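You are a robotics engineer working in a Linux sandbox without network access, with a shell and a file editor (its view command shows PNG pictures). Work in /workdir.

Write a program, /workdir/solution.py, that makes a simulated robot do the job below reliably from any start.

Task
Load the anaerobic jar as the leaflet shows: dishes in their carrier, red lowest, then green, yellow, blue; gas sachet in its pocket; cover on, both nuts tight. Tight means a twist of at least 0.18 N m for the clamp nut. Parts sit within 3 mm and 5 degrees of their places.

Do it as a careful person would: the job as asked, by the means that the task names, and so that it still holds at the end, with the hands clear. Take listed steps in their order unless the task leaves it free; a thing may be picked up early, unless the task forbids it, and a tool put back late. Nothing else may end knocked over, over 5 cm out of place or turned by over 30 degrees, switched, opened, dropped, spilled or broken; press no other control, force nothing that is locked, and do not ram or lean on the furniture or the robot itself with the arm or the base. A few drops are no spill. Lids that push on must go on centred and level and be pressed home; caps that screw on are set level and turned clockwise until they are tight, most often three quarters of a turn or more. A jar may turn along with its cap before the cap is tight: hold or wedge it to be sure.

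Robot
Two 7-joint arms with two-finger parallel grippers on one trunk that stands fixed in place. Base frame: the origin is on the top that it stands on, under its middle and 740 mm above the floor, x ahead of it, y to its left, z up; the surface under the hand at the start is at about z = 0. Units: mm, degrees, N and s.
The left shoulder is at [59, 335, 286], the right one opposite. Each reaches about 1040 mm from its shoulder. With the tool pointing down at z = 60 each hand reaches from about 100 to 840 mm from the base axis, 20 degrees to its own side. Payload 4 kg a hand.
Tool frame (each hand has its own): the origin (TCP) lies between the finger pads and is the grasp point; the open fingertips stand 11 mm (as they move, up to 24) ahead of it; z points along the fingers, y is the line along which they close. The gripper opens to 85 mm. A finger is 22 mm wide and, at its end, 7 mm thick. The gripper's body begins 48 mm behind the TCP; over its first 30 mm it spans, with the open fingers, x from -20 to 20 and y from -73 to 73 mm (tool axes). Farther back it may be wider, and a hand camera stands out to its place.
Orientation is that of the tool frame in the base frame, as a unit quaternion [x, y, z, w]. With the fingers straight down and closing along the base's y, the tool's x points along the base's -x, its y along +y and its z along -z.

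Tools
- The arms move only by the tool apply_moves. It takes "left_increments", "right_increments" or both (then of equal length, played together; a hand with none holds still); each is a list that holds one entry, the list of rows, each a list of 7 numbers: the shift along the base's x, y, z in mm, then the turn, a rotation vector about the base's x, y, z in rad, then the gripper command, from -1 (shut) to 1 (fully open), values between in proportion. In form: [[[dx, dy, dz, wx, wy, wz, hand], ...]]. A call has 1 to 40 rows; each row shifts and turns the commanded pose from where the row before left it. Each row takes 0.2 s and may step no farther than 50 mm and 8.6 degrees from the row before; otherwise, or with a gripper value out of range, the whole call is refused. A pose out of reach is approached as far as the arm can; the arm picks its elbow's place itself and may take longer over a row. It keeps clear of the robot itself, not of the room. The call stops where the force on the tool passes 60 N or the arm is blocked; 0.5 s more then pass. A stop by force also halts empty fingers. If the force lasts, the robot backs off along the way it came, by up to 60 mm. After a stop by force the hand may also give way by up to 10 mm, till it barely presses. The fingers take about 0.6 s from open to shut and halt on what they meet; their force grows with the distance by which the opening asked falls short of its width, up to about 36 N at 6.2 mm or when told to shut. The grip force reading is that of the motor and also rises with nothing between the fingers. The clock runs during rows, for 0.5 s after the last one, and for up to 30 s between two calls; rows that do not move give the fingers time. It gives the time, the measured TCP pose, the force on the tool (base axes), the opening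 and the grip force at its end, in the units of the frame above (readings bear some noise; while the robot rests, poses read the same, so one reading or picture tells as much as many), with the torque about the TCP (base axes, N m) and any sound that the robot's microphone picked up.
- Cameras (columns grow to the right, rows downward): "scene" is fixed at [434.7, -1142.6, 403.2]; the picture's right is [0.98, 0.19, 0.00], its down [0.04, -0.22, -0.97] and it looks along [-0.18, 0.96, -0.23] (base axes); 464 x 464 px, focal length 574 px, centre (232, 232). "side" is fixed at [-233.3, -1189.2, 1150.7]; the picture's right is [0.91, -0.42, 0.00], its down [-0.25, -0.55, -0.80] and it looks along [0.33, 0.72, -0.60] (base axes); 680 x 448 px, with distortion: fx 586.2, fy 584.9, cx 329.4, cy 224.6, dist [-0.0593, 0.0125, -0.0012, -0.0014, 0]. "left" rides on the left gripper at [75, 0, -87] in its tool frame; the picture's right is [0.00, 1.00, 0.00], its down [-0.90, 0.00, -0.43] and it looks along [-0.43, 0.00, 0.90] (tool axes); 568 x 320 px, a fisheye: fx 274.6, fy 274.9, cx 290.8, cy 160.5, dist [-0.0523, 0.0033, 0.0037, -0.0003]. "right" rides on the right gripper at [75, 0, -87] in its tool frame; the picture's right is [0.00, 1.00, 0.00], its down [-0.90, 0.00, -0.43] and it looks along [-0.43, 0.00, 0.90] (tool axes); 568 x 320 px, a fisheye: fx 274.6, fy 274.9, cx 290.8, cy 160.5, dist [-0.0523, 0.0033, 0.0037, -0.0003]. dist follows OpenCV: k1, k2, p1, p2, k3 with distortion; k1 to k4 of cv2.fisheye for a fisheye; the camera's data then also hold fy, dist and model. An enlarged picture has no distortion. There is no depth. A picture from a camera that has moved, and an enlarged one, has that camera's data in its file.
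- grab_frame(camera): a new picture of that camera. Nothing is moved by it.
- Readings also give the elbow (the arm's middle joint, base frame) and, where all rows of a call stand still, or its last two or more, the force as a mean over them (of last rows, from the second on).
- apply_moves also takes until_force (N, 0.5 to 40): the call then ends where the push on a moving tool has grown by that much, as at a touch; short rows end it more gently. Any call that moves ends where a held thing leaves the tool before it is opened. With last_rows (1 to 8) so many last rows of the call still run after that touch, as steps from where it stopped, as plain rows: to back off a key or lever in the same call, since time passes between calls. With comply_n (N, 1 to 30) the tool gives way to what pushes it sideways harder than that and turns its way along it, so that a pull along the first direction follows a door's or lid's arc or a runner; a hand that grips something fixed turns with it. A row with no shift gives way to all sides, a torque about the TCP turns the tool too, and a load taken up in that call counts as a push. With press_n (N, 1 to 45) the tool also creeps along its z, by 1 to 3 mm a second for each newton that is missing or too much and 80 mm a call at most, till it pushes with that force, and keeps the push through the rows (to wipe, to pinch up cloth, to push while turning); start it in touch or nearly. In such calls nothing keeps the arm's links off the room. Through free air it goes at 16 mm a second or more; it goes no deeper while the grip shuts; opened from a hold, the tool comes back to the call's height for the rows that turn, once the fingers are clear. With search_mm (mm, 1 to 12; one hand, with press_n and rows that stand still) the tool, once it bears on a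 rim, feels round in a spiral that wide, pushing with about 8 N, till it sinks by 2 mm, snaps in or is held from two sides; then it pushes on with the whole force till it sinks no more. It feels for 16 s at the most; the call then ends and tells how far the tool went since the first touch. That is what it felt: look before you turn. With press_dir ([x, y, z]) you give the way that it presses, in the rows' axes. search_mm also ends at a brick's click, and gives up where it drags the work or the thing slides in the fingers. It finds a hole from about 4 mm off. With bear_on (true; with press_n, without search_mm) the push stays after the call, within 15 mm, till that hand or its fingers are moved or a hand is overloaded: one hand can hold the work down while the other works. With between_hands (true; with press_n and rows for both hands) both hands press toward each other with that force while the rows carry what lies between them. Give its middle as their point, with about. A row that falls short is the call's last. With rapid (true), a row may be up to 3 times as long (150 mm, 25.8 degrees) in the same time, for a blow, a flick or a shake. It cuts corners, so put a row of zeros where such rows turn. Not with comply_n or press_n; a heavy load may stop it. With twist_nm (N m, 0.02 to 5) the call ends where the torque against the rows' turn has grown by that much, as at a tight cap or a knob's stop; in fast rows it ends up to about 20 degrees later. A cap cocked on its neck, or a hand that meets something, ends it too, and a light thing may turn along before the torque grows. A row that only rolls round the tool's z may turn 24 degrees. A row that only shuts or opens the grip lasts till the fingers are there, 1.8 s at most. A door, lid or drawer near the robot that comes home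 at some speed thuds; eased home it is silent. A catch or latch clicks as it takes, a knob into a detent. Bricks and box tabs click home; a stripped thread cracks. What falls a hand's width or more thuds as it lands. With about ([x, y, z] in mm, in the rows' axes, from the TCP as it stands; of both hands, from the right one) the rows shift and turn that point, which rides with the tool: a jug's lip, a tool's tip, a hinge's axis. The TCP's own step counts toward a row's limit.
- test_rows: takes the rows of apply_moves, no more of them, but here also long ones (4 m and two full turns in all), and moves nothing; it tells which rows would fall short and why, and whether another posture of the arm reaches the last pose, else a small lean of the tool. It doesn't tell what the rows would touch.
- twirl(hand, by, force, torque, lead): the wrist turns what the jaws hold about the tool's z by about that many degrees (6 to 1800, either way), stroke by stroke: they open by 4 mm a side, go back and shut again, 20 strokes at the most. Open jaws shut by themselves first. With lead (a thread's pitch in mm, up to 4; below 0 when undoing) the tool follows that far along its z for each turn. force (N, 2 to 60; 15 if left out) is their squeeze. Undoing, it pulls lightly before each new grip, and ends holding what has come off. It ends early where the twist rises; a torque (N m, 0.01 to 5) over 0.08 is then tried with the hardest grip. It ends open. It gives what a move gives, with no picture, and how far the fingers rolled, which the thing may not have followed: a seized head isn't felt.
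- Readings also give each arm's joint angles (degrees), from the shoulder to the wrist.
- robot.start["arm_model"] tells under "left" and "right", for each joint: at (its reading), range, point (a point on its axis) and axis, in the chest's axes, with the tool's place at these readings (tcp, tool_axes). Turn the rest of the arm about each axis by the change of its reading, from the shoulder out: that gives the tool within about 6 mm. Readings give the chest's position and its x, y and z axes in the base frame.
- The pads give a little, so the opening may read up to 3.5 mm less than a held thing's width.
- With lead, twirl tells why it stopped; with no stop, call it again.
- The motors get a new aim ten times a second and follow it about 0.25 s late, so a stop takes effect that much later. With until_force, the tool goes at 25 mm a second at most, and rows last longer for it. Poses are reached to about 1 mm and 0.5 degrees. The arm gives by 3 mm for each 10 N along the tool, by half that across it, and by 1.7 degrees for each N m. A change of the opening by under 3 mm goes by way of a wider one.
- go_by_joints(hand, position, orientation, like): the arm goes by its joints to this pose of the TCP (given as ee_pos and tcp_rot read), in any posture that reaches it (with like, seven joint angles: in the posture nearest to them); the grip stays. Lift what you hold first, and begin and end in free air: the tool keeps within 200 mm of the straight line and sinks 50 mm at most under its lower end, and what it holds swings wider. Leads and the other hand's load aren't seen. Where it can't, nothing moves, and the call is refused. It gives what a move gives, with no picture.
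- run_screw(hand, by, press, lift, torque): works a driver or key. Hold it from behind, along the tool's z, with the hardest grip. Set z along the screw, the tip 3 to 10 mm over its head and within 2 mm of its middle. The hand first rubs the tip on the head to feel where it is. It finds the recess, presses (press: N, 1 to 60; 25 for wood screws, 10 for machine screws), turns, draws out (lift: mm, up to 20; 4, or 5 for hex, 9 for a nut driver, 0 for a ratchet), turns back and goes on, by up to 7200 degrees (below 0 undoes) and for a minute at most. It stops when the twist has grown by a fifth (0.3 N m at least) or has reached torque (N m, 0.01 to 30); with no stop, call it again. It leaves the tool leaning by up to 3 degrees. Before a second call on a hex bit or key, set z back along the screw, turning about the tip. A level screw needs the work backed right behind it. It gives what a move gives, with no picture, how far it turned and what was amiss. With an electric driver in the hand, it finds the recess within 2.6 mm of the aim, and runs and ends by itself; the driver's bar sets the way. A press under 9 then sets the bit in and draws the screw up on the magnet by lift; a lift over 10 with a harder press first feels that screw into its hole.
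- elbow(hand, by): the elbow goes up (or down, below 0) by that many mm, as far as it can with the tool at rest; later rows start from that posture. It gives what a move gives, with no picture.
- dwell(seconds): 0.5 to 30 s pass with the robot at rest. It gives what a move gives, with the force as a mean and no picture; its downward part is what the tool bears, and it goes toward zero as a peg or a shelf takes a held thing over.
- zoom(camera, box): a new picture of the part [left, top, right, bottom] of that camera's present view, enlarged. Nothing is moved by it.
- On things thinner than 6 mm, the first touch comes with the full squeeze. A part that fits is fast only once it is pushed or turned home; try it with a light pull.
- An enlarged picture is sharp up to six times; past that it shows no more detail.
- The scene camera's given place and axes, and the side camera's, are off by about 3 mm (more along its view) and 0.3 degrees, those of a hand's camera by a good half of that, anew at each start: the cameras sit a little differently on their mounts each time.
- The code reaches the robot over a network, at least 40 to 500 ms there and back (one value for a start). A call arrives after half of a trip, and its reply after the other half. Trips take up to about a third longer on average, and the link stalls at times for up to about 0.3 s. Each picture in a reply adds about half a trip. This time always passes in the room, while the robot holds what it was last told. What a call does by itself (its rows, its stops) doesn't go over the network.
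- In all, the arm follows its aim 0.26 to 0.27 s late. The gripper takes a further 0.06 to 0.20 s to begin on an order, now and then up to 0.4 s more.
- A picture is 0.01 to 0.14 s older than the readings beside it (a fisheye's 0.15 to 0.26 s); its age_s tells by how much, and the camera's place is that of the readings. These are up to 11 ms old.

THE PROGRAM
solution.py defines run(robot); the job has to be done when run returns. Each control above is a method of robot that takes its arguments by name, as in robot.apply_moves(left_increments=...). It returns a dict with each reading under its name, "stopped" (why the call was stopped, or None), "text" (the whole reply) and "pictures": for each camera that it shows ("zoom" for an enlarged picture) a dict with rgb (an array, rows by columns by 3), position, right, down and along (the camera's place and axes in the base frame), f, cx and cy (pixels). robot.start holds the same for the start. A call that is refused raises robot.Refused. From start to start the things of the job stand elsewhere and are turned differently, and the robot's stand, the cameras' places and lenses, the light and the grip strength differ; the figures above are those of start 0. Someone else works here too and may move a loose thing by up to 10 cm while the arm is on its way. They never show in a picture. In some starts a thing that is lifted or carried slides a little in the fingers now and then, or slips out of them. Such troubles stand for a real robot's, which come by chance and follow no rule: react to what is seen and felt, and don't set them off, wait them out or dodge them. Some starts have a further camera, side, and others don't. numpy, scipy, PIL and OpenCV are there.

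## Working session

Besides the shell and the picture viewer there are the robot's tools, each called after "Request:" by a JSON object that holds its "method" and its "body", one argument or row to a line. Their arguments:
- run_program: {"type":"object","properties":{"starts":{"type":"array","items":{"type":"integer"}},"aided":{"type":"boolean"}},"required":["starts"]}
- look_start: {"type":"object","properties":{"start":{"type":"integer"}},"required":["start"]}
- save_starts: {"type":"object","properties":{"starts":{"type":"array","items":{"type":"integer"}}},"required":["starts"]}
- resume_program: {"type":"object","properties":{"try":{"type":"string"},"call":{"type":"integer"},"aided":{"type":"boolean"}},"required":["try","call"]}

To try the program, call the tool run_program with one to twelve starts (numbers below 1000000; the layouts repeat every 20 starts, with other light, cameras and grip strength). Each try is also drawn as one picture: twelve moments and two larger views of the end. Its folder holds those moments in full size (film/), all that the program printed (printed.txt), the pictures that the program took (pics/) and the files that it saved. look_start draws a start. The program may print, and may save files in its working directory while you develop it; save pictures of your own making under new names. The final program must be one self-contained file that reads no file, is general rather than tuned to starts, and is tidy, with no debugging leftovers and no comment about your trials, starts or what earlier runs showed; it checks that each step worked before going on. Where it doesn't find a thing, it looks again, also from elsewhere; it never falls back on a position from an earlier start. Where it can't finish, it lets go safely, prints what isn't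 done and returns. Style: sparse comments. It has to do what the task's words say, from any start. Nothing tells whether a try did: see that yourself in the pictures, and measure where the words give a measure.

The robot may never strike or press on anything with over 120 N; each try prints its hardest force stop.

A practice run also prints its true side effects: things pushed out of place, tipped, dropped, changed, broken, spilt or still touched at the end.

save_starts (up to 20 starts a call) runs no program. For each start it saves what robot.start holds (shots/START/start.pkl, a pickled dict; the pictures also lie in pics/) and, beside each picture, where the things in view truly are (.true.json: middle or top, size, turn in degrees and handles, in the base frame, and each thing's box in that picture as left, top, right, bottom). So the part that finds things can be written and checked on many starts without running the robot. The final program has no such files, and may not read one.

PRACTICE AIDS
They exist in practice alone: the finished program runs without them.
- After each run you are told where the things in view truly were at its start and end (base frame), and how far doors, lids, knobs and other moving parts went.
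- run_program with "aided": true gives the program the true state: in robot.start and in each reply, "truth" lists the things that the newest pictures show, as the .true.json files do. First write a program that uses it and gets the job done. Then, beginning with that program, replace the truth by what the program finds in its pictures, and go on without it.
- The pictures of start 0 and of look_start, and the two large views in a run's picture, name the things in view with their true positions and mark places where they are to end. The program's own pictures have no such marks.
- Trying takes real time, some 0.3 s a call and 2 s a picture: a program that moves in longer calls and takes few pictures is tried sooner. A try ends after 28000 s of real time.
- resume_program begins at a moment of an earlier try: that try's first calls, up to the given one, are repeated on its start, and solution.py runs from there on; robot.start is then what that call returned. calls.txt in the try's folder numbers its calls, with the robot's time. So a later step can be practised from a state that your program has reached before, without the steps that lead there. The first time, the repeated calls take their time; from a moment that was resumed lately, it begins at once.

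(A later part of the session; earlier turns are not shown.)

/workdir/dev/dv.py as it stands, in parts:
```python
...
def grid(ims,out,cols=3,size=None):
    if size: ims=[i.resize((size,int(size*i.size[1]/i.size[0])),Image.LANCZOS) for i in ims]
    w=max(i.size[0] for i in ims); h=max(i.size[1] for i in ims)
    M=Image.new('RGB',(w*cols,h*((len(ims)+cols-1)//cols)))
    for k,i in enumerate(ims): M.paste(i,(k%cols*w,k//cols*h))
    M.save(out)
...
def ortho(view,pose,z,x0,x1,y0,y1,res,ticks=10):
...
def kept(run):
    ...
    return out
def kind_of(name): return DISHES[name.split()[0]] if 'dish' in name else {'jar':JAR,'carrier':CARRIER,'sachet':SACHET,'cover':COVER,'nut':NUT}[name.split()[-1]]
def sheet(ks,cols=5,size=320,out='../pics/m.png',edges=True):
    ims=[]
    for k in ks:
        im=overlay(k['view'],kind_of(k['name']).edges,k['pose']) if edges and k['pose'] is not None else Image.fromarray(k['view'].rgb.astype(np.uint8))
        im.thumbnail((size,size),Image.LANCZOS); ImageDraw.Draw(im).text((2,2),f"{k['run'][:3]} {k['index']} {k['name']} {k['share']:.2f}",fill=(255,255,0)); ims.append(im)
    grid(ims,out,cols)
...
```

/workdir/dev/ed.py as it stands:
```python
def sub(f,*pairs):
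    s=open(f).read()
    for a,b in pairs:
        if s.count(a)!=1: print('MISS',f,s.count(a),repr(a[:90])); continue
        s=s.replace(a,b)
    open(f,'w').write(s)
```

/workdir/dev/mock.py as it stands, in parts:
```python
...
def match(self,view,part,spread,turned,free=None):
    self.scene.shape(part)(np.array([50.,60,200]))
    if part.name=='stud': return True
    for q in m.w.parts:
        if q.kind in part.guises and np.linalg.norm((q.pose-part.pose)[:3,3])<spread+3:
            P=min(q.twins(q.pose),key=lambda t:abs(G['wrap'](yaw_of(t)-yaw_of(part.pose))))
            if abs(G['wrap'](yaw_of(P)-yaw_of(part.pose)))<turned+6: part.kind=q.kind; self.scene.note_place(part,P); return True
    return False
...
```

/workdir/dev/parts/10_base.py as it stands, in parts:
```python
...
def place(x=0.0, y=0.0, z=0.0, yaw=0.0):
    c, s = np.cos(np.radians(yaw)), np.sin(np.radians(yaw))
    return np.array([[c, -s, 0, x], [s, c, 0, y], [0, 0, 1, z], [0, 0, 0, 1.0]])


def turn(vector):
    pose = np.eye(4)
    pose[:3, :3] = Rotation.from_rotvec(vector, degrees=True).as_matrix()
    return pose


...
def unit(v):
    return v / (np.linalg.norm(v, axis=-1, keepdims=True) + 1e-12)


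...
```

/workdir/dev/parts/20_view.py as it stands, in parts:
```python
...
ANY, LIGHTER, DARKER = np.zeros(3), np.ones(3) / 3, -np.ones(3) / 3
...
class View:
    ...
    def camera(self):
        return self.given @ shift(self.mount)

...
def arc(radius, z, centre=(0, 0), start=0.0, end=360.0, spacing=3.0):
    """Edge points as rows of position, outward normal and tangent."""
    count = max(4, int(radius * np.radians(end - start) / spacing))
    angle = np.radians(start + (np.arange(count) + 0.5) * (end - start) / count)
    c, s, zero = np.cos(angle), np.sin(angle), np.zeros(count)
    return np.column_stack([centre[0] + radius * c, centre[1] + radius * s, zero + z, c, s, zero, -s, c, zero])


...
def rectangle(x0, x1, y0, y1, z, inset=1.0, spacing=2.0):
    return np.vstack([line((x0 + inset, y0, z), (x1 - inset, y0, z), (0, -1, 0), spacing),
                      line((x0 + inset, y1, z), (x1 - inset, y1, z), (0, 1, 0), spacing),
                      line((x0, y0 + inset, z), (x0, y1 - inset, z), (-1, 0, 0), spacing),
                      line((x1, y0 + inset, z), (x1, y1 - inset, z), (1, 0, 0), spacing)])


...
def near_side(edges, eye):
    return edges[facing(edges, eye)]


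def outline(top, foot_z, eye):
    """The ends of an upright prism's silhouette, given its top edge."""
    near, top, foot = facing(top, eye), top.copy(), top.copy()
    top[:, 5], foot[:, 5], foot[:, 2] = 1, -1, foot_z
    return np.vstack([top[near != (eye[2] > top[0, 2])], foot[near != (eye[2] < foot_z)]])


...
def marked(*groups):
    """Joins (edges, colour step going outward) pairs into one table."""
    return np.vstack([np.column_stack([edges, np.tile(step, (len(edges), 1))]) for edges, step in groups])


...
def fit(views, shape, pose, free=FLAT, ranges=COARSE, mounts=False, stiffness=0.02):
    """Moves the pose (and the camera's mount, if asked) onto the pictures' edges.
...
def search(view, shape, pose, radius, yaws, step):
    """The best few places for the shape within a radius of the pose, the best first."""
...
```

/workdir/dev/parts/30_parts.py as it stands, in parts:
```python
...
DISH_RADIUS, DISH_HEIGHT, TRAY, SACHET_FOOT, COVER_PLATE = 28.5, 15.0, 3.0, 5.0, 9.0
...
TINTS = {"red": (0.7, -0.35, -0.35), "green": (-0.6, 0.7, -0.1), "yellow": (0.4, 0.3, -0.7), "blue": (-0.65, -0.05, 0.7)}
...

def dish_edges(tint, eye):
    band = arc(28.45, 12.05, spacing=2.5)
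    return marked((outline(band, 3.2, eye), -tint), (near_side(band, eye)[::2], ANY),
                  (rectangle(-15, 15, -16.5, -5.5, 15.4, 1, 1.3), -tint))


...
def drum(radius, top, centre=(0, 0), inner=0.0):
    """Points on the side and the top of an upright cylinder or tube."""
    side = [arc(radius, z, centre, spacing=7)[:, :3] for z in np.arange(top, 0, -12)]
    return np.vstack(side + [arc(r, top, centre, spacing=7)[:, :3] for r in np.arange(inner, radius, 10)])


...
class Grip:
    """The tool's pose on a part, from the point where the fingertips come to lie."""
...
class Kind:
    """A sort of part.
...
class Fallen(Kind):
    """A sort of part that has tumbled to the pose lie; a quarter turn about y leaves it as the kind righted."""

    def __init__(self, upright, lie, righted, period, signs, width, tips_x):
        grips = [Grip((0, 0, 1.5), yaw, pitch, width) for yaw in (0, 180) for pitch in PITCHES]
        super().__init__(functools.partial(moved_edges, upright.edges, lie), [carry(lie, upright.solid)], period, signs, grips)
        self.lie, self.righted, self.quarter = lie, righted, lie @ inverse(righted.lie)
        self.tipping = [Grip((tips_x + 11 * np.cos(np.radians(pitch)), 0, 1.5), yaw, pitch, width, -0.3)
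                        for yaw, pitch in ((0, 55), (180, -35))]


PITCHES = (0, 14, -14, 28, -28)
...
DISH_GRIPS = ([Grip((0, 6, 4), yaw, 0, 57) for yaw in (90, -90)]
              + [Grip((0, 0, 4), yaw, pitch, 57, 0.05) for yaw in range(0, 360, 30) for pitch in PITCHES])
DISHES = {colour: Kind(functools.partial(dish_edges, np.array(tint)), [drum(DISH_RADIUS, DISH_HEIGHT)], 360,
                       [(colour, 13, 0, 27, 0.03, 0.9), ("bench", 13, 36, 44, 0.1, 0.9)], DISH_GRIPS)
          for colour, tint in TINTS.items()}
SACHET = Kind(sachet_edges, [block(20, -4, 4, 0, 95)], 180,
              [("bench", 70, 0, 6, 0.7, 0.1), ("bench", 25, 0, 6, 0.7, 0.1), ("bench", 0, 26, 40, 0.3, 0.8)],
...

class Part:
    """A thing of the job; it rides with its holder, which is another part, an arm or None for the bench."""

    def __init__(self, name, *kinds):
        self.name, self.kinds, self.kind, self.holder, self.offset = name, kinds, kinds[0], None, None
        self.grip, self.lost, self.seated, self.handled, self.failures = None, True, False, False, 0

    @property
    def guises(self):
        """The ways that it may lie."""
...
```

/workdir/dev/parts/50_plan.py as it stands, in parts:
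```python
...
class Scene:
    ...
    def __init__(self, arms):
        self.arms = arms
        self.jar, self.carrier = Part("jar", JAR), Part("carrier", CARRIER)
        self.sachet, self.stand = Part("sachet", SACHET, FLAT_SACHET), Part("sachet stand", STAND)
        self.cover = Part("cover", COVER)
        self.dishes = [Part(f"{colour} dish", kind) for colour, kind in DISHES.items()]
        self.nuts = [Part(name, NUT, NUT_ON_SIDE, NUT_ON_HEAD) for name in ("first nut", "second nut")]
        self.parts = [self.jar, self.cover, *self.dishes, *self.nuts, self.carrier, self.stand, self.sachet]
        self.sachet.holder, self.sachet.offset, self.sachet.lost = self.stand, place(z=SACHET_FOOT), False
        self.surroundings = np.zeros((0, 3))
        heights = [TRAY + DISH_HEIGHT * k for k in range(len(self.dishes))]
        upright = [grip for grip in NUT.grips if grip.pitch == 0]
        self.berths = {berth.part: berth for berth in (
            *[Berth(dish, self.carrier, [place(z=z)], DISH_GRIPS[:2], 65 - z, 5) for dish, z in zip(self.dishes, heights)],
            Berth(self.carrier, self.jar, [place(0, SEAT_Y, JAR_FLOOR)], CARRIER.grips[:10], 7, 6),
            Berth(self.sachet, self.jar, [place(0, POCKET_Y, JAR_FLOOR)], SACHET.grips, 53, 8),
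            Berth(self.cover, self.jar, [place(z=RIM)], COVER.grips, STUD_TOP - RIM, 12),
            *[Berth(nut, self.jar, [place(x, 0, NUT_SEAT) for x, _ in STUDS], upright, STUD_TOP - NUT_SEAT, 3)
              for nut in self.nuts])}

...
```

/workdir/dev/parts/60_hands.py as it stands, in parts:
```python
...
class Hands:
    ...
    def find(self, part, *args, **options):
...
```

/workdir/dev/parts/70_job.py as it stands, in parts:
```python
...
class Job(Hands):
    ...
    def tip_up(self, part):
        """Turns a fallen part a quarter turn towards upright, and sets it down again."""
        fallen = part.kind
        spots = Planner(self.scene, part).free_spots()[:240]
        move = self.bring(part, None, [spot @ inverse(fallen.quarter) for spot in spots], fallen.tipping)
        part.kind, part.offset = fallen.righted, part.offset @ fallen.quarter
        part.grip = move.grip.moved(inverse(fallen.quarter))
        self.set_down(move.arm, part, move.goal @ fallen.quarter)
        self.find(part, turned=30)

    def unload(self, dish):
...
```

Request:
{"method": "run_program", "body": {
  "starts": [4],
  "aided": true
}}

```text
start 4: the program ran to its end; ended at 780 s after 443 calls; force stops 0; side effects: none; picture: runs/029_start4/film.png
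truly, at the start (base frame, mm): anaerobic jar middle [444.0, 69.0, 69.0], turned 177.0 degrees; dish carrier middle [137.0, 145.0, 50.0], turned -59.0 degrees; culture dish middle [329.0, 217.0, 8.0], turned 3.0 degrees; culture dish middle [448.0, 292.0, 8.0], turned 42.0 degrees; culture dish middle [318.0, 362.0, 8.0], turned 97.0 degrees; culture dish middle [156.0, -28.0, 8.0], turned -137.0 degrees; gas sachet middle [208.0, -176.0, 53.0], turned -101.0 degrees; jar cover middle [426.0, -163.0, 18.0], turned 109.0 degrees; clamp nut middle [264.0, 88.0, 9.0], turned -8.0 degrees; clamp nut middle [312.0, 147.0, 9.0], turned -50.0 degrees; sachet stand middle [208.0, -176.0, 15.0], turned -101.0 degrees; jar leaflet middle [694.0, 80.0, 133.0], turned -96.0 degrees; float bell middle [370.0, -360.0, 18.0], turned -90.0 degrees
truly, at the end (base frame, mm): anaerobic jar middle [444.0, 69.0, 69.0], turned 177.0 degrees; dish carrier middle [138.0, 146.0, 50.0], turned -59.0 degrees; culture dish middle [136.0, 144.0, 11.0], turned -59.0 degrees; culture dish middle [397.0, 266.0, 8.0], turned 153.0 degrees; culture dish middle [318.0, 362.0, 8.0], turned 97.0 degrees; culture dish middle [156.0, -28.0, 8.0], turned -137.0 degrees; gas sachet middle [208.0, -176.0, 53.0], turned -101.0 degrees; jar cover middle [426.0, -163.0, 18.0], turned 109.0 degrees; clamp nut middle [264.0, 88.0, 9.0], turned -8.0 degrees; clamp nut middle [312.0, 147.0, 9.0], turned -50.0 degrees; silicone bung middle [290.0, -440.0, 16.0], turned -90.0 degrees; float bell middle [370.0, -360.0, 18.0], turned -90.0 degrees; fermentation flask middle [340.0, -600.0, 83.0], turned -90.0 degrees
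Trying again: the green dish slipped out of the fingers.
Trying again: not found: green dish.
Trying again: not found: green dish.
Trying again: not found: green dish.
Trying again: not found: green dish.
Not done: the green dish is not in its place; the yellow dish is not in its place; the blue dish is not in its place; the carrier is not in its place; the sache
```

```bash
cd /workdir/runs/029_start4; grep -vE "lower|elbow |guesses (jar|cover|first|second|carrier|sachet|blue|yel)" log.txt | cut -c1-210 | grep -A24 "OWN DROP"; cat /tmp/m_c.txt | grep -c True; grep -B7 False /tmp/m_c.txt| grep -vE "True|The jar" | cut -c1-250; cd ../../dev; python3 - <<'E'
from dv import *
K=[k for k in kept(29) if k['name']=='green dish'][-40:]
K=[k for k in K if k['share']<0.7][:10]
sheet(K,5,300,edges=False)
E
```

```text
[158 289s] OWN DROP green dish [446.41, 256.87, 150.29, 38.01, 0.16]
Trying again: the green dish slipped out of the fingers.
[191 340s] guesses green dish [(1.0, [399.0, 267.0])]
[197 354s] match green dish pic 40 [397.23, 266.45, 0.0, 1.11, 0.0] share 0.51 [0.51, 0.5, 0.49, 0.5] 0 was [399.0, 267.0, 0.0, 0.0, 0.0]
[197 354s]     truth [397.0, 266.0, 8.0] 153.0 180 [0.0, 15.0]
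[200 358s] match green dish pic 41 [397.48, 265.97, 0.0, -69.04, 0.0] share 0.47 [0.47, 0.47, 0.47, 0.46] 0 was [399.0, 267.0, 0.0, 0.0, 0.0]
[200 358s]     truth [397.0, 266.0, 8.0] 153.0 180 [0.0, 15.0]
[203 362s] match green dish pic 42 [397.57, 266.21, 0.0, 11.71, 0.0] share 0.52 [0.52, 0.52, 0.52, 0.51] 0 was [399.0, 267.0, 0.0, 0.0, 0.0]
[203 362s]     truth [397.0, 266.0, 8.0] 153.0 180 [0.0, 15.0]
[206 367s] match green dish pic 43 [434.6, 257.57, 0.0, -115.55, 0.0] share 0.08 [0.01, 0.07, 0.06, 0.08] 0 was [446.41, 256.87, 0.0, 38.01, 0.0]
[209 371s] match green dish pic 44 [429.28, 255.09, 0.0, -129.08, 0.0] share 0.08 [0.02, 0.08, 0.04, 0.04] 0 was [446.41, 256.87, 0.0, 38.01, 0.0]
[214 380s] match green dish pic 45 [435.7, 259.16, 0.0, -101.66, 0.0] share 0.08 [0.01, 0.08, 0.08, 0.08] 0 was [446.41, 256.87, 0.0, 38.01, 0.0]
[217 385s] match green dish pic 46 [138.1, 132.96, 22.53, 120.49, 0.0] share 0.19 [0.13, 0.15, 0.19, 0.11] 0 was [135.35, 144.27, 18.0, -59.48, 0.0]
[220 390s] match green dish pic 47 [139.18, 141.01, 13.11, -60.24, 0.0] share 0.25 [0.32, 0.25, 0.14, 0.12] 0 was [135.35, 144.27, 18.0, -59.48, 0.0]
[220 390s]     truth [136.0, 144.0, 11.0] -59.0 0 [3.0, 18.0]
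[226 404s] match green dish pic 48 [136.44, 145.78, 17.6, -60.15, 0.0] share 0.28 [0.28, 0.19, 0.19, 0.13] 0 was [135.35, 144.27, 18.0, -59.48, 0.0]
Trying again: not found: green dish.
[260 458s] guesses green dish [(1.04, [399.0, 267.0])]
[263 464s] match green dish pic 57 [397.48, 266.29, 0.0, 1.65, 0.0] share 0.6 [0.59, 0.6, 0.59, 0.6] 0 was [399.0, 267.0, 0.0, 0.0, 0.0]
[263 464s]     truth [397.0, 266.0, 8.0] 153.0 180 [0.0, 15.0]
[266 468s] match green dish pic 58 [397.44, 266.15, 0.0, -93.58, 0.0] share 0.57 [0.57, 0.57, 0.57, 0.57] 0 was [399.0, 267.0, 0.0, 0.0, 0.0]
[266 468s]     truth [397.0, 266.0, 8.0] 153.0 180 [0.0, 15.0]
[269 473s] match green dish pic 59 [397.39, 266.28, 0.0, 61.06, 0.0] share 0.53 [0.51, 0.53, 0.52, 0.52] 0 was [399.0, 267.0, 0.0, 0.0, 0.0]
[269 473s]     truth [397.0, 266.0, 8.0] 153.0 180 [0.0, 15.0]
[272 477s] match green dish pic 60 [434.92, 253.97, 0.0, -99.83, 0.0] share 0.08 [0.01, 0.07, 0.07, 0.08] 0 was [446.41, 256.87, 0.0, 38.01, 0.0]
70
== 202
Trying again: no grip takes the first nut to its place.
Trying again: no grip takes the first nut to its place.
Trying again: no grip takes the first nut to its place.
Trying again: no grip takes the first nut to its place.
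Not done: the first nut is not in its place; the second nut is not in its place; the first nut is not tight; the second nut is not tight.
   False 549 s 78 pics 396 calls 9 detours 0 29 ['first nut [ 148. -299.] 72', 'second nut [366. 203.] -139', 'sachet stand [ 262. -184.] -93', 'carrier [146. 147.] 156', 'cover [ 348. -371.] -110', 'blue dish [ 130. -201.] 46', 'green dish [ 219. -1
--
== 206
Trying again: the hands have no room to tighten the first nut.
Trying again: the hands have no room to tighten the first nut.
Trying again: the hands have no room to tighten the first nut.
Trying again: the hands have no room to tighten the first nut.
Not done: the first nut is not tight; the second nut is not tight.
   False 937 s 96 pics 617 calls 2 detours 1 10 ['jar [431. 280.] -42', 'cover [ 426. -125.] -149', 'yellow dish [106. 154.] -165', 'blue dish [205.  92.] 14', 'carrier [314. 377.] -10', 'first nut [ 177. -115.] 80', 'second nut [414.  43.] 74', 'sac
== 207
Trying again: no grip takes the second nut to its place.
Trying again: no grip takes the second nut to its place.
Trying again: no grip takes the second nut to its place.
Trying again: no grip takes the second nut to its place.
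Not done: the second nut is not in its place; the first nut is not tight; the second nut is not tight.
   False 760 s 87 pics 516 calls 11 detours 0 28 ['carrier [495. 241.] -16', 'green dish [ 99. 157.] -137', 'red dish [250. 215.] 120', 'jar [416.  21.] -81', 'blue dish [246. -21.] -175', 'second nut [136. 365.] 80', 'cover [ 398. -271.] -38', 'yell
--
== 215
Trying again: the jar is not where it was expected.
Trying again: the jar is not where it was expected.
Trying again: the jar is not where it was expected.
Trying again: the jar is not where it was expected.
Not done: the cover is not in its place; the first nut is not in its place; the second nut is not in its place; the first nut is not tight; the second nut is no
   False 723 s 85 pics 481 calls 3 detours 0 6 ['jar [366.  74.] 89', 'blue dish [155. 108.] -106', 'cover [ 310. -237.] 46', 'first nut [137. 244.] 25', 'red dish [451. 195.] -45', 'second nut [138.  27.] -72', 'sachet stand [ 169. -115.] -75', 'car
--
== 219
Trying again: no grip takes the blue dish to its place.
Trying again: no grip takes the blue dish to its place.
Trying again: no grip takes the blue dish to its place.
Trying again: no grip takes the blue dish to its place.
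Not done: the blue dish is not in its place; the carrier is not in its place; the sachet is not in its place; the cover is not in its place; the first nut is no
   False 385 s 60 pics 281 calls 8 detours 0 13 ['blue dish [ 130. -261.] -51', 'carrier [515. 148.] 179', 'red dish [316. 199.] -163', 'sachet stand [ 187. -187.] -91', 'second nut [216.  47.] -53', 'first nut [ 330. -154.] 90', 'cover [ 322. -288.]
--
== 228
Trying again: no grip takes the sachet to its place.
Trying again: no grip takes the sachet to its place.
Trying again: no grip takes the sachet to its place.
Trying again: no grip takes the sachet to its place.
Not done: the sachet is not in its place; the cover is not in its place; the first nut is not in its place; the second nut is not in its place; the first nut is
   False 476 s 70 pics 345 calls 9 detours 0 43 ['green dish [168.  50.] -145', 'sachet stand [ 128. -230.] -115', 'carrier [465.  28.] -51', 'second nut [ 86. -30.] -179', 'yellow dish [226. 377.] 173', 'blue dish [264. -82.] -91', 'first nut [161. 
--
== 240
Trying again: the jar is not where it was expected.
Trying again: the jar is not where it was expected.
Trying again: the jar is not where it was expected.
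Trying again: the jar is not where it was expected.
Not done: the cover is not in its place; the first nut is not in its place; the second nut is not in its place; the first nut is not tight; the second nut is no
   False 686 s 85 pics 468 calls 3 detours 0 6 ['sachet stand [ 198. -130.] -114', 'jar [410. 124.] 140', 'carrier [385. 283.] -148', 'red dish [247. 360.] -144', 'cover [ 319. -253.] -67', 'yellow dish [122. 422.] 113', 'first nut [163. 211.] -84', 
--
== 268
Trying again: no grip takes the green dish to its place.
Trying again: no grip takes the green dish to its place.
Trying again: no grip takes the green dish to its place.
Trying again: no grip takes the green dish to its place.
Not done: the green dish is not in its place; the yellow dish is not in its place; the blue dish is not in its place; the carrier is not in its place; the sache
   False 319 s 54 pics 240 calls 8 detours 1 17 ['carrier [498. 146.] -20', 'sachet stand [ 211. -142.] -94', 'blue dish [262. -74.] -52', 'jar [203.  94.] -97', 'green dish [59. 85.] 177', 'first nut [214. 269.] -142', 'cover [ 412. -243.] 73', 'red
--
Trying again: no grip takes the red dish to its place.
Trying again: the fingers did not close on the carrier.
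Trying again: the fingers did not close on the carrier.
Trying again: no grip takes the red dish to its place.
Trying again: the fingers did not close on the carrier.
Trying again: the fingers did not close on the carrier.
Not done: the red dish is not in its place; the green dish is not in its place; the yellow dish is not in its place; the blue dish is not in its place; the carr
   False 641 s 101 pics 472 calls 4 detours 9 26 ['red dish [399. 294.] 85', 'second nut [238. 251.] 118', 'blue dish [88. 74.] -51', 'green dish [281. 309.] 7', 'jar [354. 126.] -113', 'cover [275. -60.] -98', 'carrier [157. 444.] -58', 'sachet stan
--
== 276
Trying again: the jar is not where it was expected.
Trying again: the jar is not where it was expected.
Trying again: the jar is not where it was expected.
Trying again: the jar is not where it was expected.
Not done: the cover is not in its place; the first nut is not in its place; the second nut is not in its place; the first nut is not tight; the second nut is no
   False 734 s 87 pics 494 calls 3 detours 1 8 ['blue dish [ 404. -196.] 9', 'cover [ 291. -280.] -44', 'green dish [125. 250.] -42', 'first nut [374. 352.] 175', 'red dish [213. 136.] 128', 'sachet stand [ 121. -212.] -85', 'yellow dish [116.  45.] 
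```

View /workdir/pics/m.png

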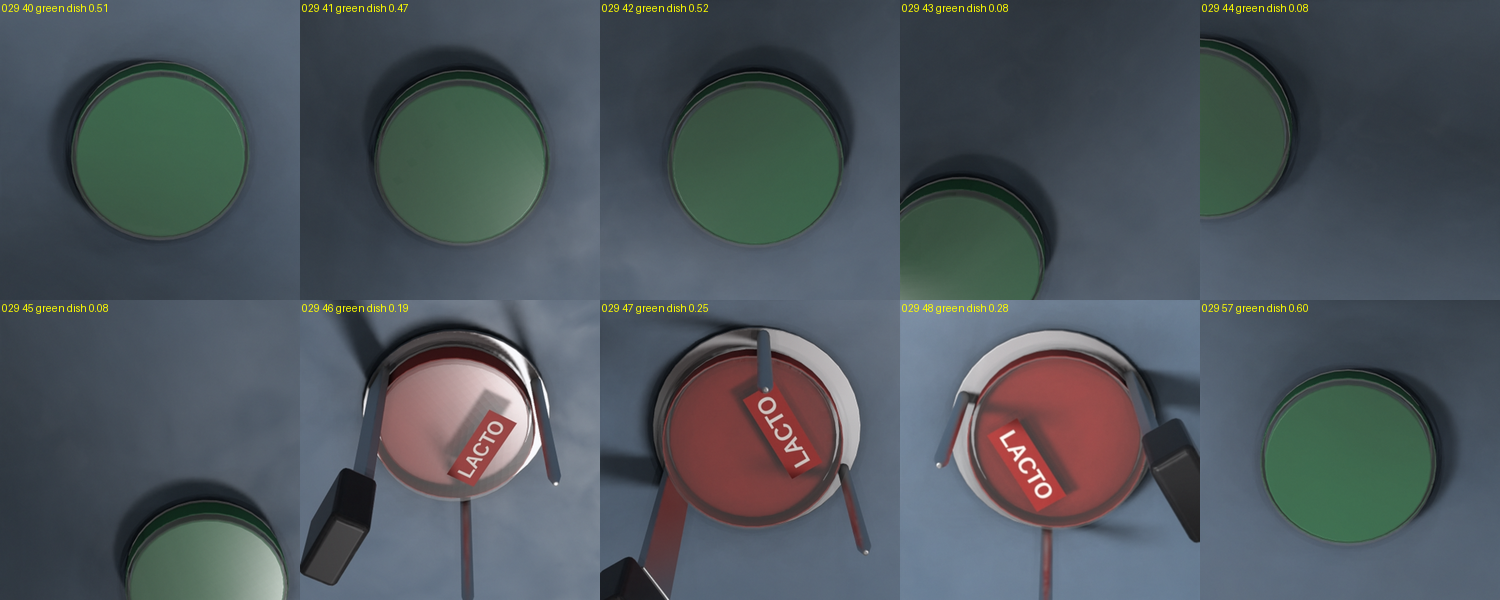

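```bash
cd /workdir/dev; cat > t12.py <<'E'
from dv import *
K=[k for k in kept(29) if k['name']=='green dish' and 0.45<k['share']<0.7]
print([k['index'] for k in K])
U=[k for k in kept(28) if k['name']=='green dish' and k['share']>0.9 and not k['held']]
ims=[]
for k in K[:2]+U[:2]:
    v=k['view']; P=place(*k['pose'][:3,3]); P=P@place(yaw=np.degrees(np.arctan2(*(v.camera[:2,3]-P[:2,3])[::-1]))+90)
    ims.append(ortho(v,P,15,-35,35,-38,35,0.1,ticks=5))
grid(ims,'../pics/m.png',2)
E
python3 t12.py
```

```text
[40, 41, 42, 57, 58, 59, 74, 76, 91, 92, 93]
```

View /workdir/pics/m.png

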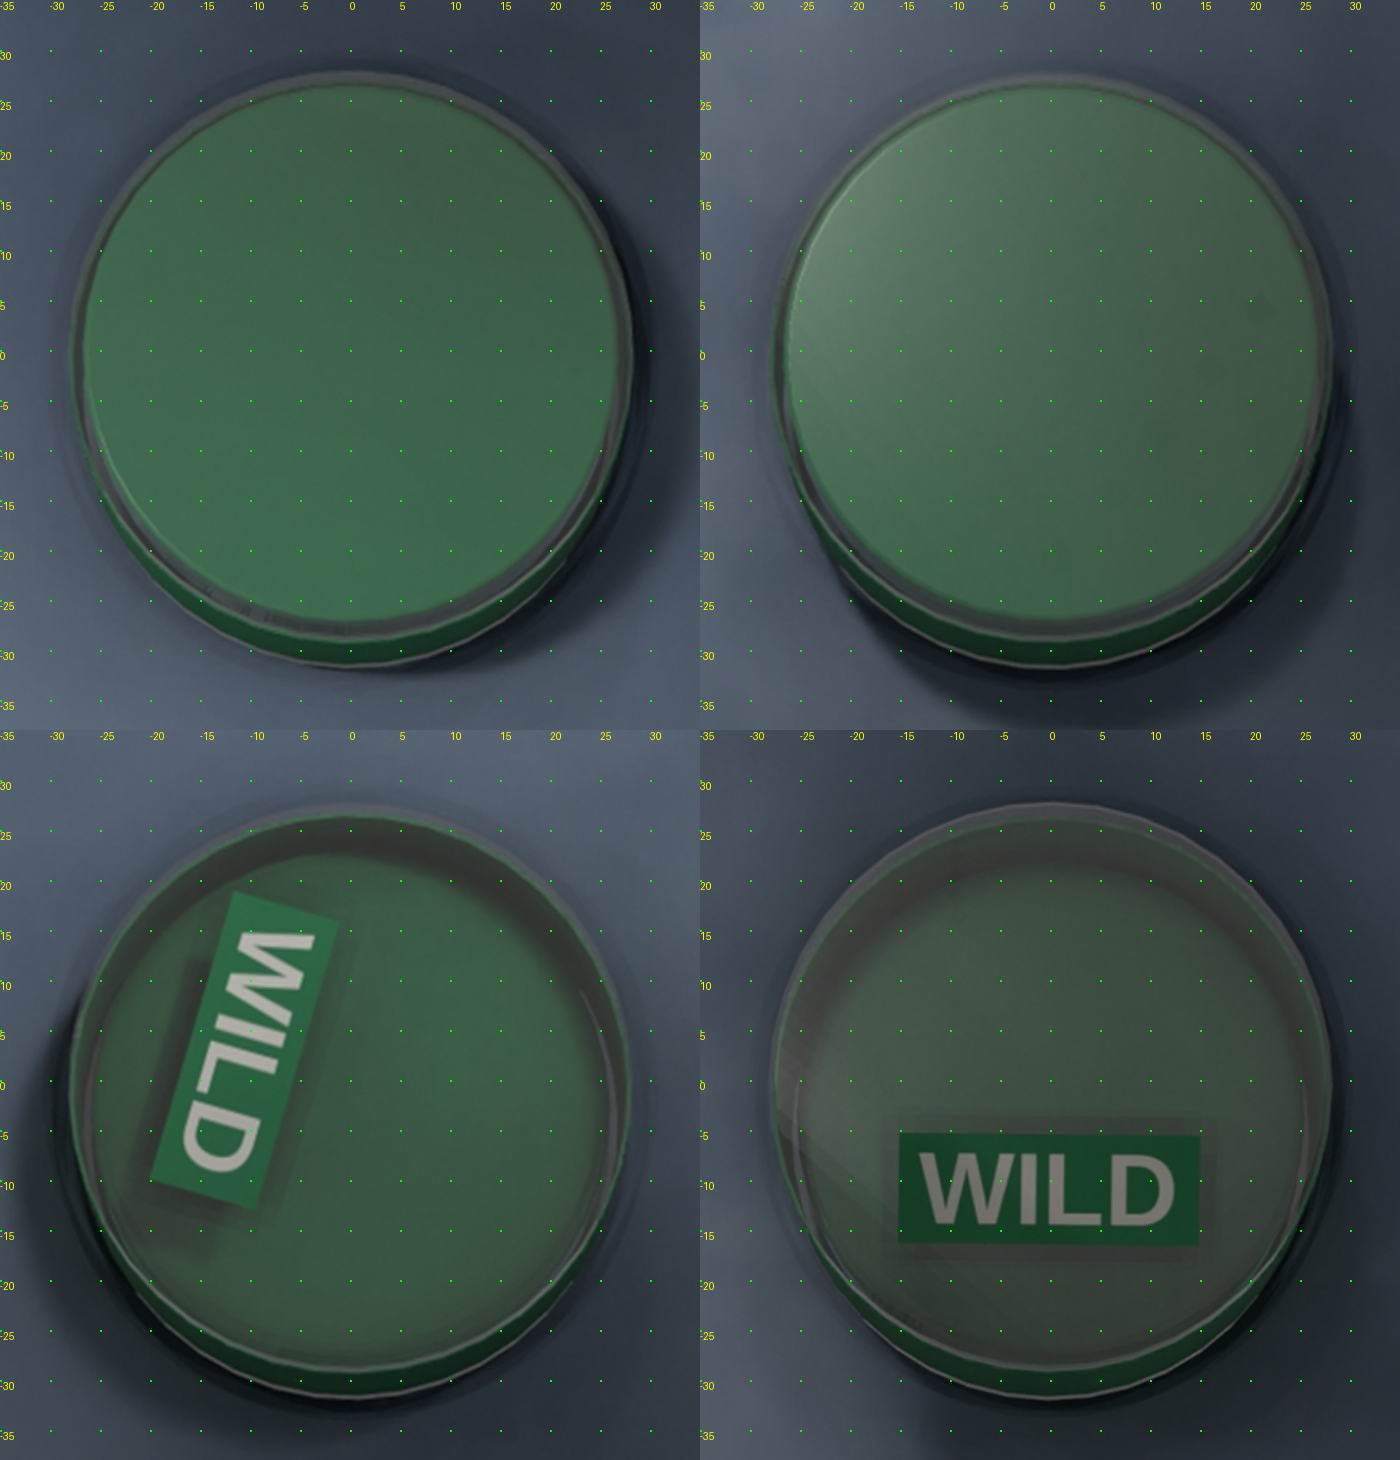

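```bash
cd /workdir/dev; python3 - <<'E'
from ed import sub
sub('parts/30_parts.py',
('''def dish_edges(tint, eye):
    band = arc(28.45, 12.05, spacing=2.5)
    return marked((outline(band, 3.2, eye), -tint), (near_side(band, eye)[::2], ANY),
                  (rectangle(-15, 15, -16.5, -5.5, 15.4, 1, 1.3), -tint))
''','''def dish_edges(tint, labelled, eye):
    band, rise = arc(28.45, 12.05, spacing=2.5), unit(eye)[2]
    groups = [(outline(band, 3.2, eye), -tint)]
    if rise > 0.3:
        groups.append((near_side(band, eye)[::2], ANY))
    if rise < -0.3:
        groups.append((arc(26.6, 0.8, spacing=1.5), -tint))
    if labelled:
        groups.append((rectangle(-15, 15, -16.5, -5.5, 15.4, 1, 1.3), -tint))
    return marked(*groups)
'''),
('''    """A sort of part that has tumbled to the pose lie; a quarter turn about y leaves it as the kind righted."""

    def __init__(self, upright, lie, righted, period, signs, width, tips_x):
        grips = [Grip((0, 0, 1.5), yaw, pitch, width) for yaw in (0, 180) for pitch in PITCHES]
''','''    """A sort of part that has tumbled to the pose lie; a quarter turn about y leaves it as the kind righted.

    For that turn the fingers reach to tips_x and down to tips_z.
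    """

    def __init__(self, upright, lie, righted, period, signs, width, tips_x, tips_z=1.5):
        grips = [Grip((0, 0, tips_z), yaw, pitch, width) for yaw in (0, 180) for pitch in PITCHES]
'''),
("np.radians(pitch)), 0, 1.5), yaw","np.radians(pitch)), 0, tips_z), yaw"),
('''DISHES = {colour: Kind(functools.partial(dish_edges, np.array(tint)), [drum(DISH_RADIUS, DISH_HEIGHT)], 360,
                       [(colour, 13, 0, 27, 0.03, 0.9), ("bench", 13, 36, 44, 0.1, 0.9)], DISH_GRIPS)
          for colour, tint in TINTS.items()}
''',''),
('''class Part:
''','''def dish_kinds(colour):
    """A dish upright, on its edge and on its head."""
    signs = [(colour, 13, 0, 27, 0.03, 0.9), ("bench", 13, 36, 44, 0.1, 0.9)]
    upright, plain = (Kind(functools.partial(dish_edges, np.array(TINTS[colour]), labelled),
                           [drum(DISH_RADIUS, DISH_HEIGHT)], 360, signs, DISH_GRIPS) for labelled in (True, False))
    on_edge = Fallen(plain, place(-DISH_HEIGHT / 2, 0, DISH_RADIUS) @ turn([0, 90, 0]), upright, 360, signs, 57, -6, 22)
    return upright, on_edge, Fallen(plain, place(z=DISH_HEIGHT) @ turn([0, 180, 0]), on_edge, 30, signs, 57, -14)


class Part:
'''))
sub('parts/50_plan.py',('[Part(f"{colour} dish", kind) for colour, kind in DISHES.items()]','[Part(f"{colour} dish", *dish_kinds(colour)) for colour in TINTS]'))
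sub('parts/70_job.py',("        self.find(part, turned=30)\n","        self.find(part, turned=30 if isinstance(part.kind, Fallen) else 180)\n"))
sub('dv.py',("def kind_of(name):","DISHES={c:dish_kinds(c)[0] for c in TINTS}\ndef kind_of(name):"))
sub('mock.py',("if q.kind in part.guises and","if (q.kind in part.guises or q.name==part.name) and"),("part.kind=q.kind; self","self"))
E
cat > t13.py <<'E'
from dv import *
import random
def best(v,kind,pose):
    most=kind.period/2; yaws=np.arange(-most,most+.1,5); out=0
    for s in (pose,*search(v,kind.edges,pose,6,yaws,2.0)):
        with contextlib.suppress(Trouble): out=max(out,fit([v],kind.edges,s)[1])
    return out
H=[k for k in kept(29) if k['name']=='green dish' and 0.45<k['share']<0.7]
U=[k for r in ('028_start4','020_start45','021_start47','022_start57','021_start46','019_start44') for k in kept(r) if 'dish' in k['name'] and k['share']>0.7 and not k['held'] and k['holder'] is None and k['tool'][2,3]>140]
for tag,K in (('head',H[:7]),('up',U)):
    for k in K: print(tag,k['run'],k['index'],k['name'],[round(best(k['view'],kind,k['pose']),2) for kind in dish_kinds(k['name'].split()[0])])
E
python3 t13.py
```

```text
head 029_start4 40 green dish [0.51, 0.15, 0.92]
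head 029_start4 41 green dish [0.47, 0.13, 0.85]
head 029_start4 42 green dish [0.52, 0.13, 0.91]
head 029_start4 57 green dish [0.6, 0.17, 0.98]
head 029_start4 58 green dish [0.58, 0.15, 0.97]
head 029_start4 59 green dish [0.52, 0.17, 0.91]
head 029_start4 74 green dish [0.46, 0.13, 0.86]
up 028_start4 11 red dish [1.0, 0.25, 0.51]
up 028_start4 12 green dish [1.0, 0.22, 0.45]
up 028_start4 13 yellow dish [1.0, 0.25, 0.49]
up 028_start4 16 blue dish [0.99, 0.26, 0.45]
up 028_start4 36 red dish [1.0, 0.31, 0.54]
up 028_start4 50 green dish [0.98, 0.15, 0.41]
up 028_start4 68 yellow dish [1.0, 0.25, 0.51]
up 020_start45 9 green dish [0.69, 0.24, 0.48]
up 020_start45 13 red dish [0.67, 0.27, 0.35]
up 020_start45 14 yellow dish [0.67, 0.23, 0.53]
up 020_start45 16 blue dish [0.89, 0.22, 0.51]
up 021_start47 10 yellow dish [1.0, 0.28, 0.52]
up 021_start47 13 green dish [0.96, 0.2, 0.53]
up 021_start47 14 blue dish [1.0, 0.24, 0.47]
up 021_start47 17 red dish [1.0, 0.18, 0.46]
up 021_start47 46 yellow dish [1.0, 0.28, 0.57]
up 022_start57 10 green dish [1.0, 0.2, 0.45]
up 022_start57 14 blue dish [0.98, 0.24, 0.43]
up 022_start57 15 yellow dish [1.0, 0.29, 0.63]
up 022_start57 18 red dish [0.98, 0.26, 0.62]
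up 022_start57 52 blue dish [0.94, 0.21, 0.4]
up 021_start46 10 green dish [1.0, 0.19, 0.46]
up 021_start46 12 red dish [1.0, 0.28, 0.59]
up 021_start46 13 yellow dish [1.0, 0.26, 0.58]
up 021_start46 14 blue dish [0.92, 0.22, 0.41]
up 019_start44 9 green dish [1.0, 0.23, 0.54]
up 019_start44 10 yellow dish [1.0, 0.24, 0.65]
up 019_start44 11 red dish [1.0, 0.27, 0.58]
up 019_start44 15 blue dish [1.0, 0.25, 0.48]
```

```bash
cd /workdir/dev; grep -E "match .* dish" ../runs/020_start45/log.txt | cut -c1-150 | head -20; python3 - <<'E'
from dv import *
K=[k for k in kept('020_start45') if 'dish' in k['name']][:10]
sheet(K,5,300)
E
```

```text
[38 57s] match green dish pic 9 [492.54, 143.91, 4.53, 72.0, 0.0] share 1.0 [0.69, 1.0, 0.5, 0.34] was [492.0, 141.0, 0.0, 0.0, 0.0]
[50 74s] match red dish pic 13 [202.7, 315.45, 4.79, 159.64, 0.0] share 1.0 [0.21, 1.0, 0.7, 0.65] was [207.0, 315.0, 0.0, 0.0, 0.0]
[53 79s] match yellow dish pic 14 [178.78, 16.86, 4.55, -154.87, 0.0] share 0.95 [0.26, 0.95, 0.51, 0.66] was [183.0, 18.0, 0.0, 0.0, 0.0]
[62 93s] match blue dish pic 16 [289.0, -200.09, 2.38, -99.85, 0.0] share 1.0 [0.27, 1.0, 0.52, 0.54] was [294.0, -204.0, 0.0, 0.0, 0.0]
[101 159s] match red dish pic 25 [201.88, 317.31, 0.0, 159.78, 0.0] share 1.0 [1.0, 0.99, 1.0, 0.39] was [202.7, 315.45, 0.0, 159.64, 0.0]
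[123 203s] match red dish pic 27 [380.46, 199.92, 0.0, -150.44, 0.0] share 1.0 [1.0, 1.0, 0.5, 0.52] was [380.0, 200.0, 0.0, -150.0, 0.0]
[145 240s] match red dish pic 30 [165.62, 179.87, 3.0, 142.69, 0.0] share 0.93 [0.93, 0.93, 0.55, 0.39] was [164.94, 178.73, 3.0, 142.52, 0.0]
[148 246s] match green dish pic 31 [490.67, 143.21, 0.0, 71.74, 0.0] share 0.93 [0.93, 0.93, 0.48, 0.48] was [492.54, 143.91, 0.0, 72.0, 0.0]
[171 285s] match green dish pic 34 [165.56, 179.48, 18.0, 142.81, 0.0] share 0.86 [0.86, 0.86, 0.86, 0.5] was [164.93, 178.57, 18.0, 142.26, 0.0]
[174 290s] match yellow dish pic 35 [178.94, 18.06, 0.0, -154.94, 0.0] share 1.0 [1.0, 1.0, 0.49, 0.54] was [178.78, 16.86, 0.0, -154.87, 0.0]
[196 326s] match yellow dish pic 38 [165.43, 179.99, 33.0, 142.53, 0.0] share 0.98 [0.98, 0.98, 0.53, 0.53] was [165.0, 178.76, 33.0, 142.1, 0.0]
[200 335s] match blue dish pic 39 [289.18, -202.68, 0.0, -99.7, 0.0] share 1.0 [1.0, 1.0, 0.48, 0.49] was [289.0, -200.09, 0.0, -99.85, 0.0]
[223 372s] match blue dish pic 42 [164.94, 179.81, 48.0, 142.67, 0.0] share 0.95 [0.95, 0.95, 0.26, 0.28] was [164.91, 178.93, 48.0, 142.19, 0.0]
```

View /workdir/pics/m.png

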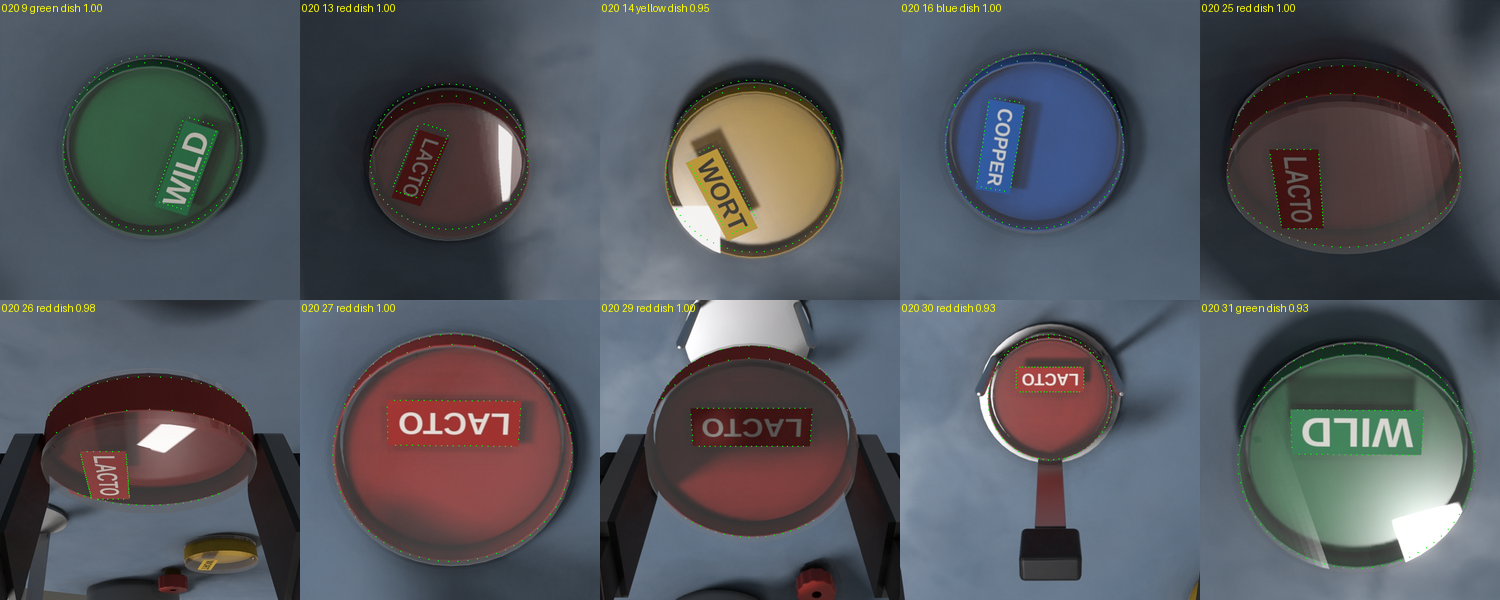

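```bash
cd /workdir/dev; for i in 215 240; do grep -vE "elbow|lower|guesses" /tmp/mocklog$i.txt | tail -22 | cut -c1-160|head -16; echo; done; grep -A8 -E "== (215|268|206)" /tmp/m_c.txt | grep False | cut -c1-400
```

```text
[319 493s]    STOP apply_moves force
[319 493s] left sachet -0.0
[323 498s] seated sachet [-0.0, 0.0, 0.0, 0.0, 0.0]
[323 498s] plan cover 0.91 ('right', -14)
[333 515s] grip at [314.48, -241.5, 37.19, 136.05, 14.0] err [0.0, -0.0, 0.0] [0.0, 0.0, 0.0]
[334 516s] closed 27.9 [0.0, 0.0, 0.0] 0.1 [314.48, -241.5, 37.19, 136.05, 14.0]
[335 517s] aim cover [0.0, 0.0, 118.0, -0.0, 0.0] [3.0, 3.0]
Trying again: the jar is not where it was expected.
[371 565s] aim cover [0.0, 0.0, 118.0, -0.0, 0.0] [3.0, 3.0]
Trying again: the jar is not where it was expected.
[410 617s] aim cover [0.0, 0.0, 118.0, -0.0, 0.0] [3.0, 3.0]
Trying again: the jar is not where it was expected.
[417 630s] in hand cover pic 74 moved [0.0, 0.0, -0.0] [0.0, 0.0, -0.0] share 0.9
[420 635s]    STOP apply_moves force
[457 680s] plan cover 0.91 ('right', -14)
[467 698s] grip at [285.01, -302.89, 37.19, 150.0, 14.0] err [0.0, -0.0, 0.0] [-0.0, 0.0, -0.0]

[308 459s]    STOP apply_moves force
[308 459s] left sachet -0.0
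[312 463s] seated sachet [-0.0, 0.0, 0.0, -0.0, 0.0]
[312 463s] plan cover 0.91 ('right', -14)
[321 478s] grip at [324.35, -250.93, 37.19, -157.44, 14.0] err [0.0, 0.0, 0.0] [-0.0, 0.0, -0.0]
[322 479s] closed 27.9 [0.0, 0.0, 0.0] 0.1 [324.35, -250.93, 37.19, -157.44, 14.0]
[323 481s] aim cover [0.0, 0.0, 118.0, -0.0, 0.0] [3.0, 0.0]
Trying again: the jar is not where it was expected.
[358 526s] aim cover [0.0, 0.0, 118.0, -0.0, 0.0] [3.0, 0.0]
Trying again: the jar is not where it was expected.
[397 577s] aim cover [0.0, 0.0, 118.0, -0.0, 0.0] [3.0, 0.0]
Trying again: the jar is not where it was expected.
[404 590s] in hand cover pic 74 moved [0.0, -0.0, 0.0] [-0.0, -0.0, -0.0] share 0.9
[407 595s]    STOP apply_moves force
[444 641s] plan cover 0.91 ('right', -14)
[454 660s] grip at [322.89, -305.01, 37.19, 120.0, 14.0] err [0.0, 0.0, 0.0] [-0.0, -0.0, 0.0]

   False 937 s 96 pics 617 calls 2 detours 1 10 ['jar [431. 280.] -42', 'cover [ 426. -125.] -149', 'yellow dish [106. 154.] -165', 'blue dish [205.  92.] 14', 'carrier [314. 377.] -10', 'first nut [ 177. -115.] 80', 'second nut [414.  43.] 74', 'sachet stand [ 269. -261.] -113', 'red dish [203. 456.] -8', 'green dish [521. 427.] -136']
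   False 723 s 85 pics 481 calls 3 detours 0 6 ['jar [366.  74.] 89', 'blue dish [155. 108.] -106', 'cover [ 310. -237.] 46', 'first nut [137. 244.] 25', 'red dish [451. 195.] -45', 'second nut [138.  27.] -72', 'sachet stand [ 169. -115.] -75', 'carrier [341. 478.] -156', 'green dish [238. 255.] -83', 'yellow dish [236. 122.] 53']
   False 319 s 54 pics 240 calls 8 detours 1 17 ['carrier [498. 146.] -20', 'sachet stand [ 211. -142.] -94', 'blue dish [262. -74.] -52', 'jar [203.  94.] -97', 'green dish [59. 85.] 177', 'first nut [214. 269.] -142', 'cover [ 412. -243.] 73', 'red dish [361. 320.] -9', 'second nut [ 127. -179.] 175', 'yellow dish [220. 332.] 136']
```

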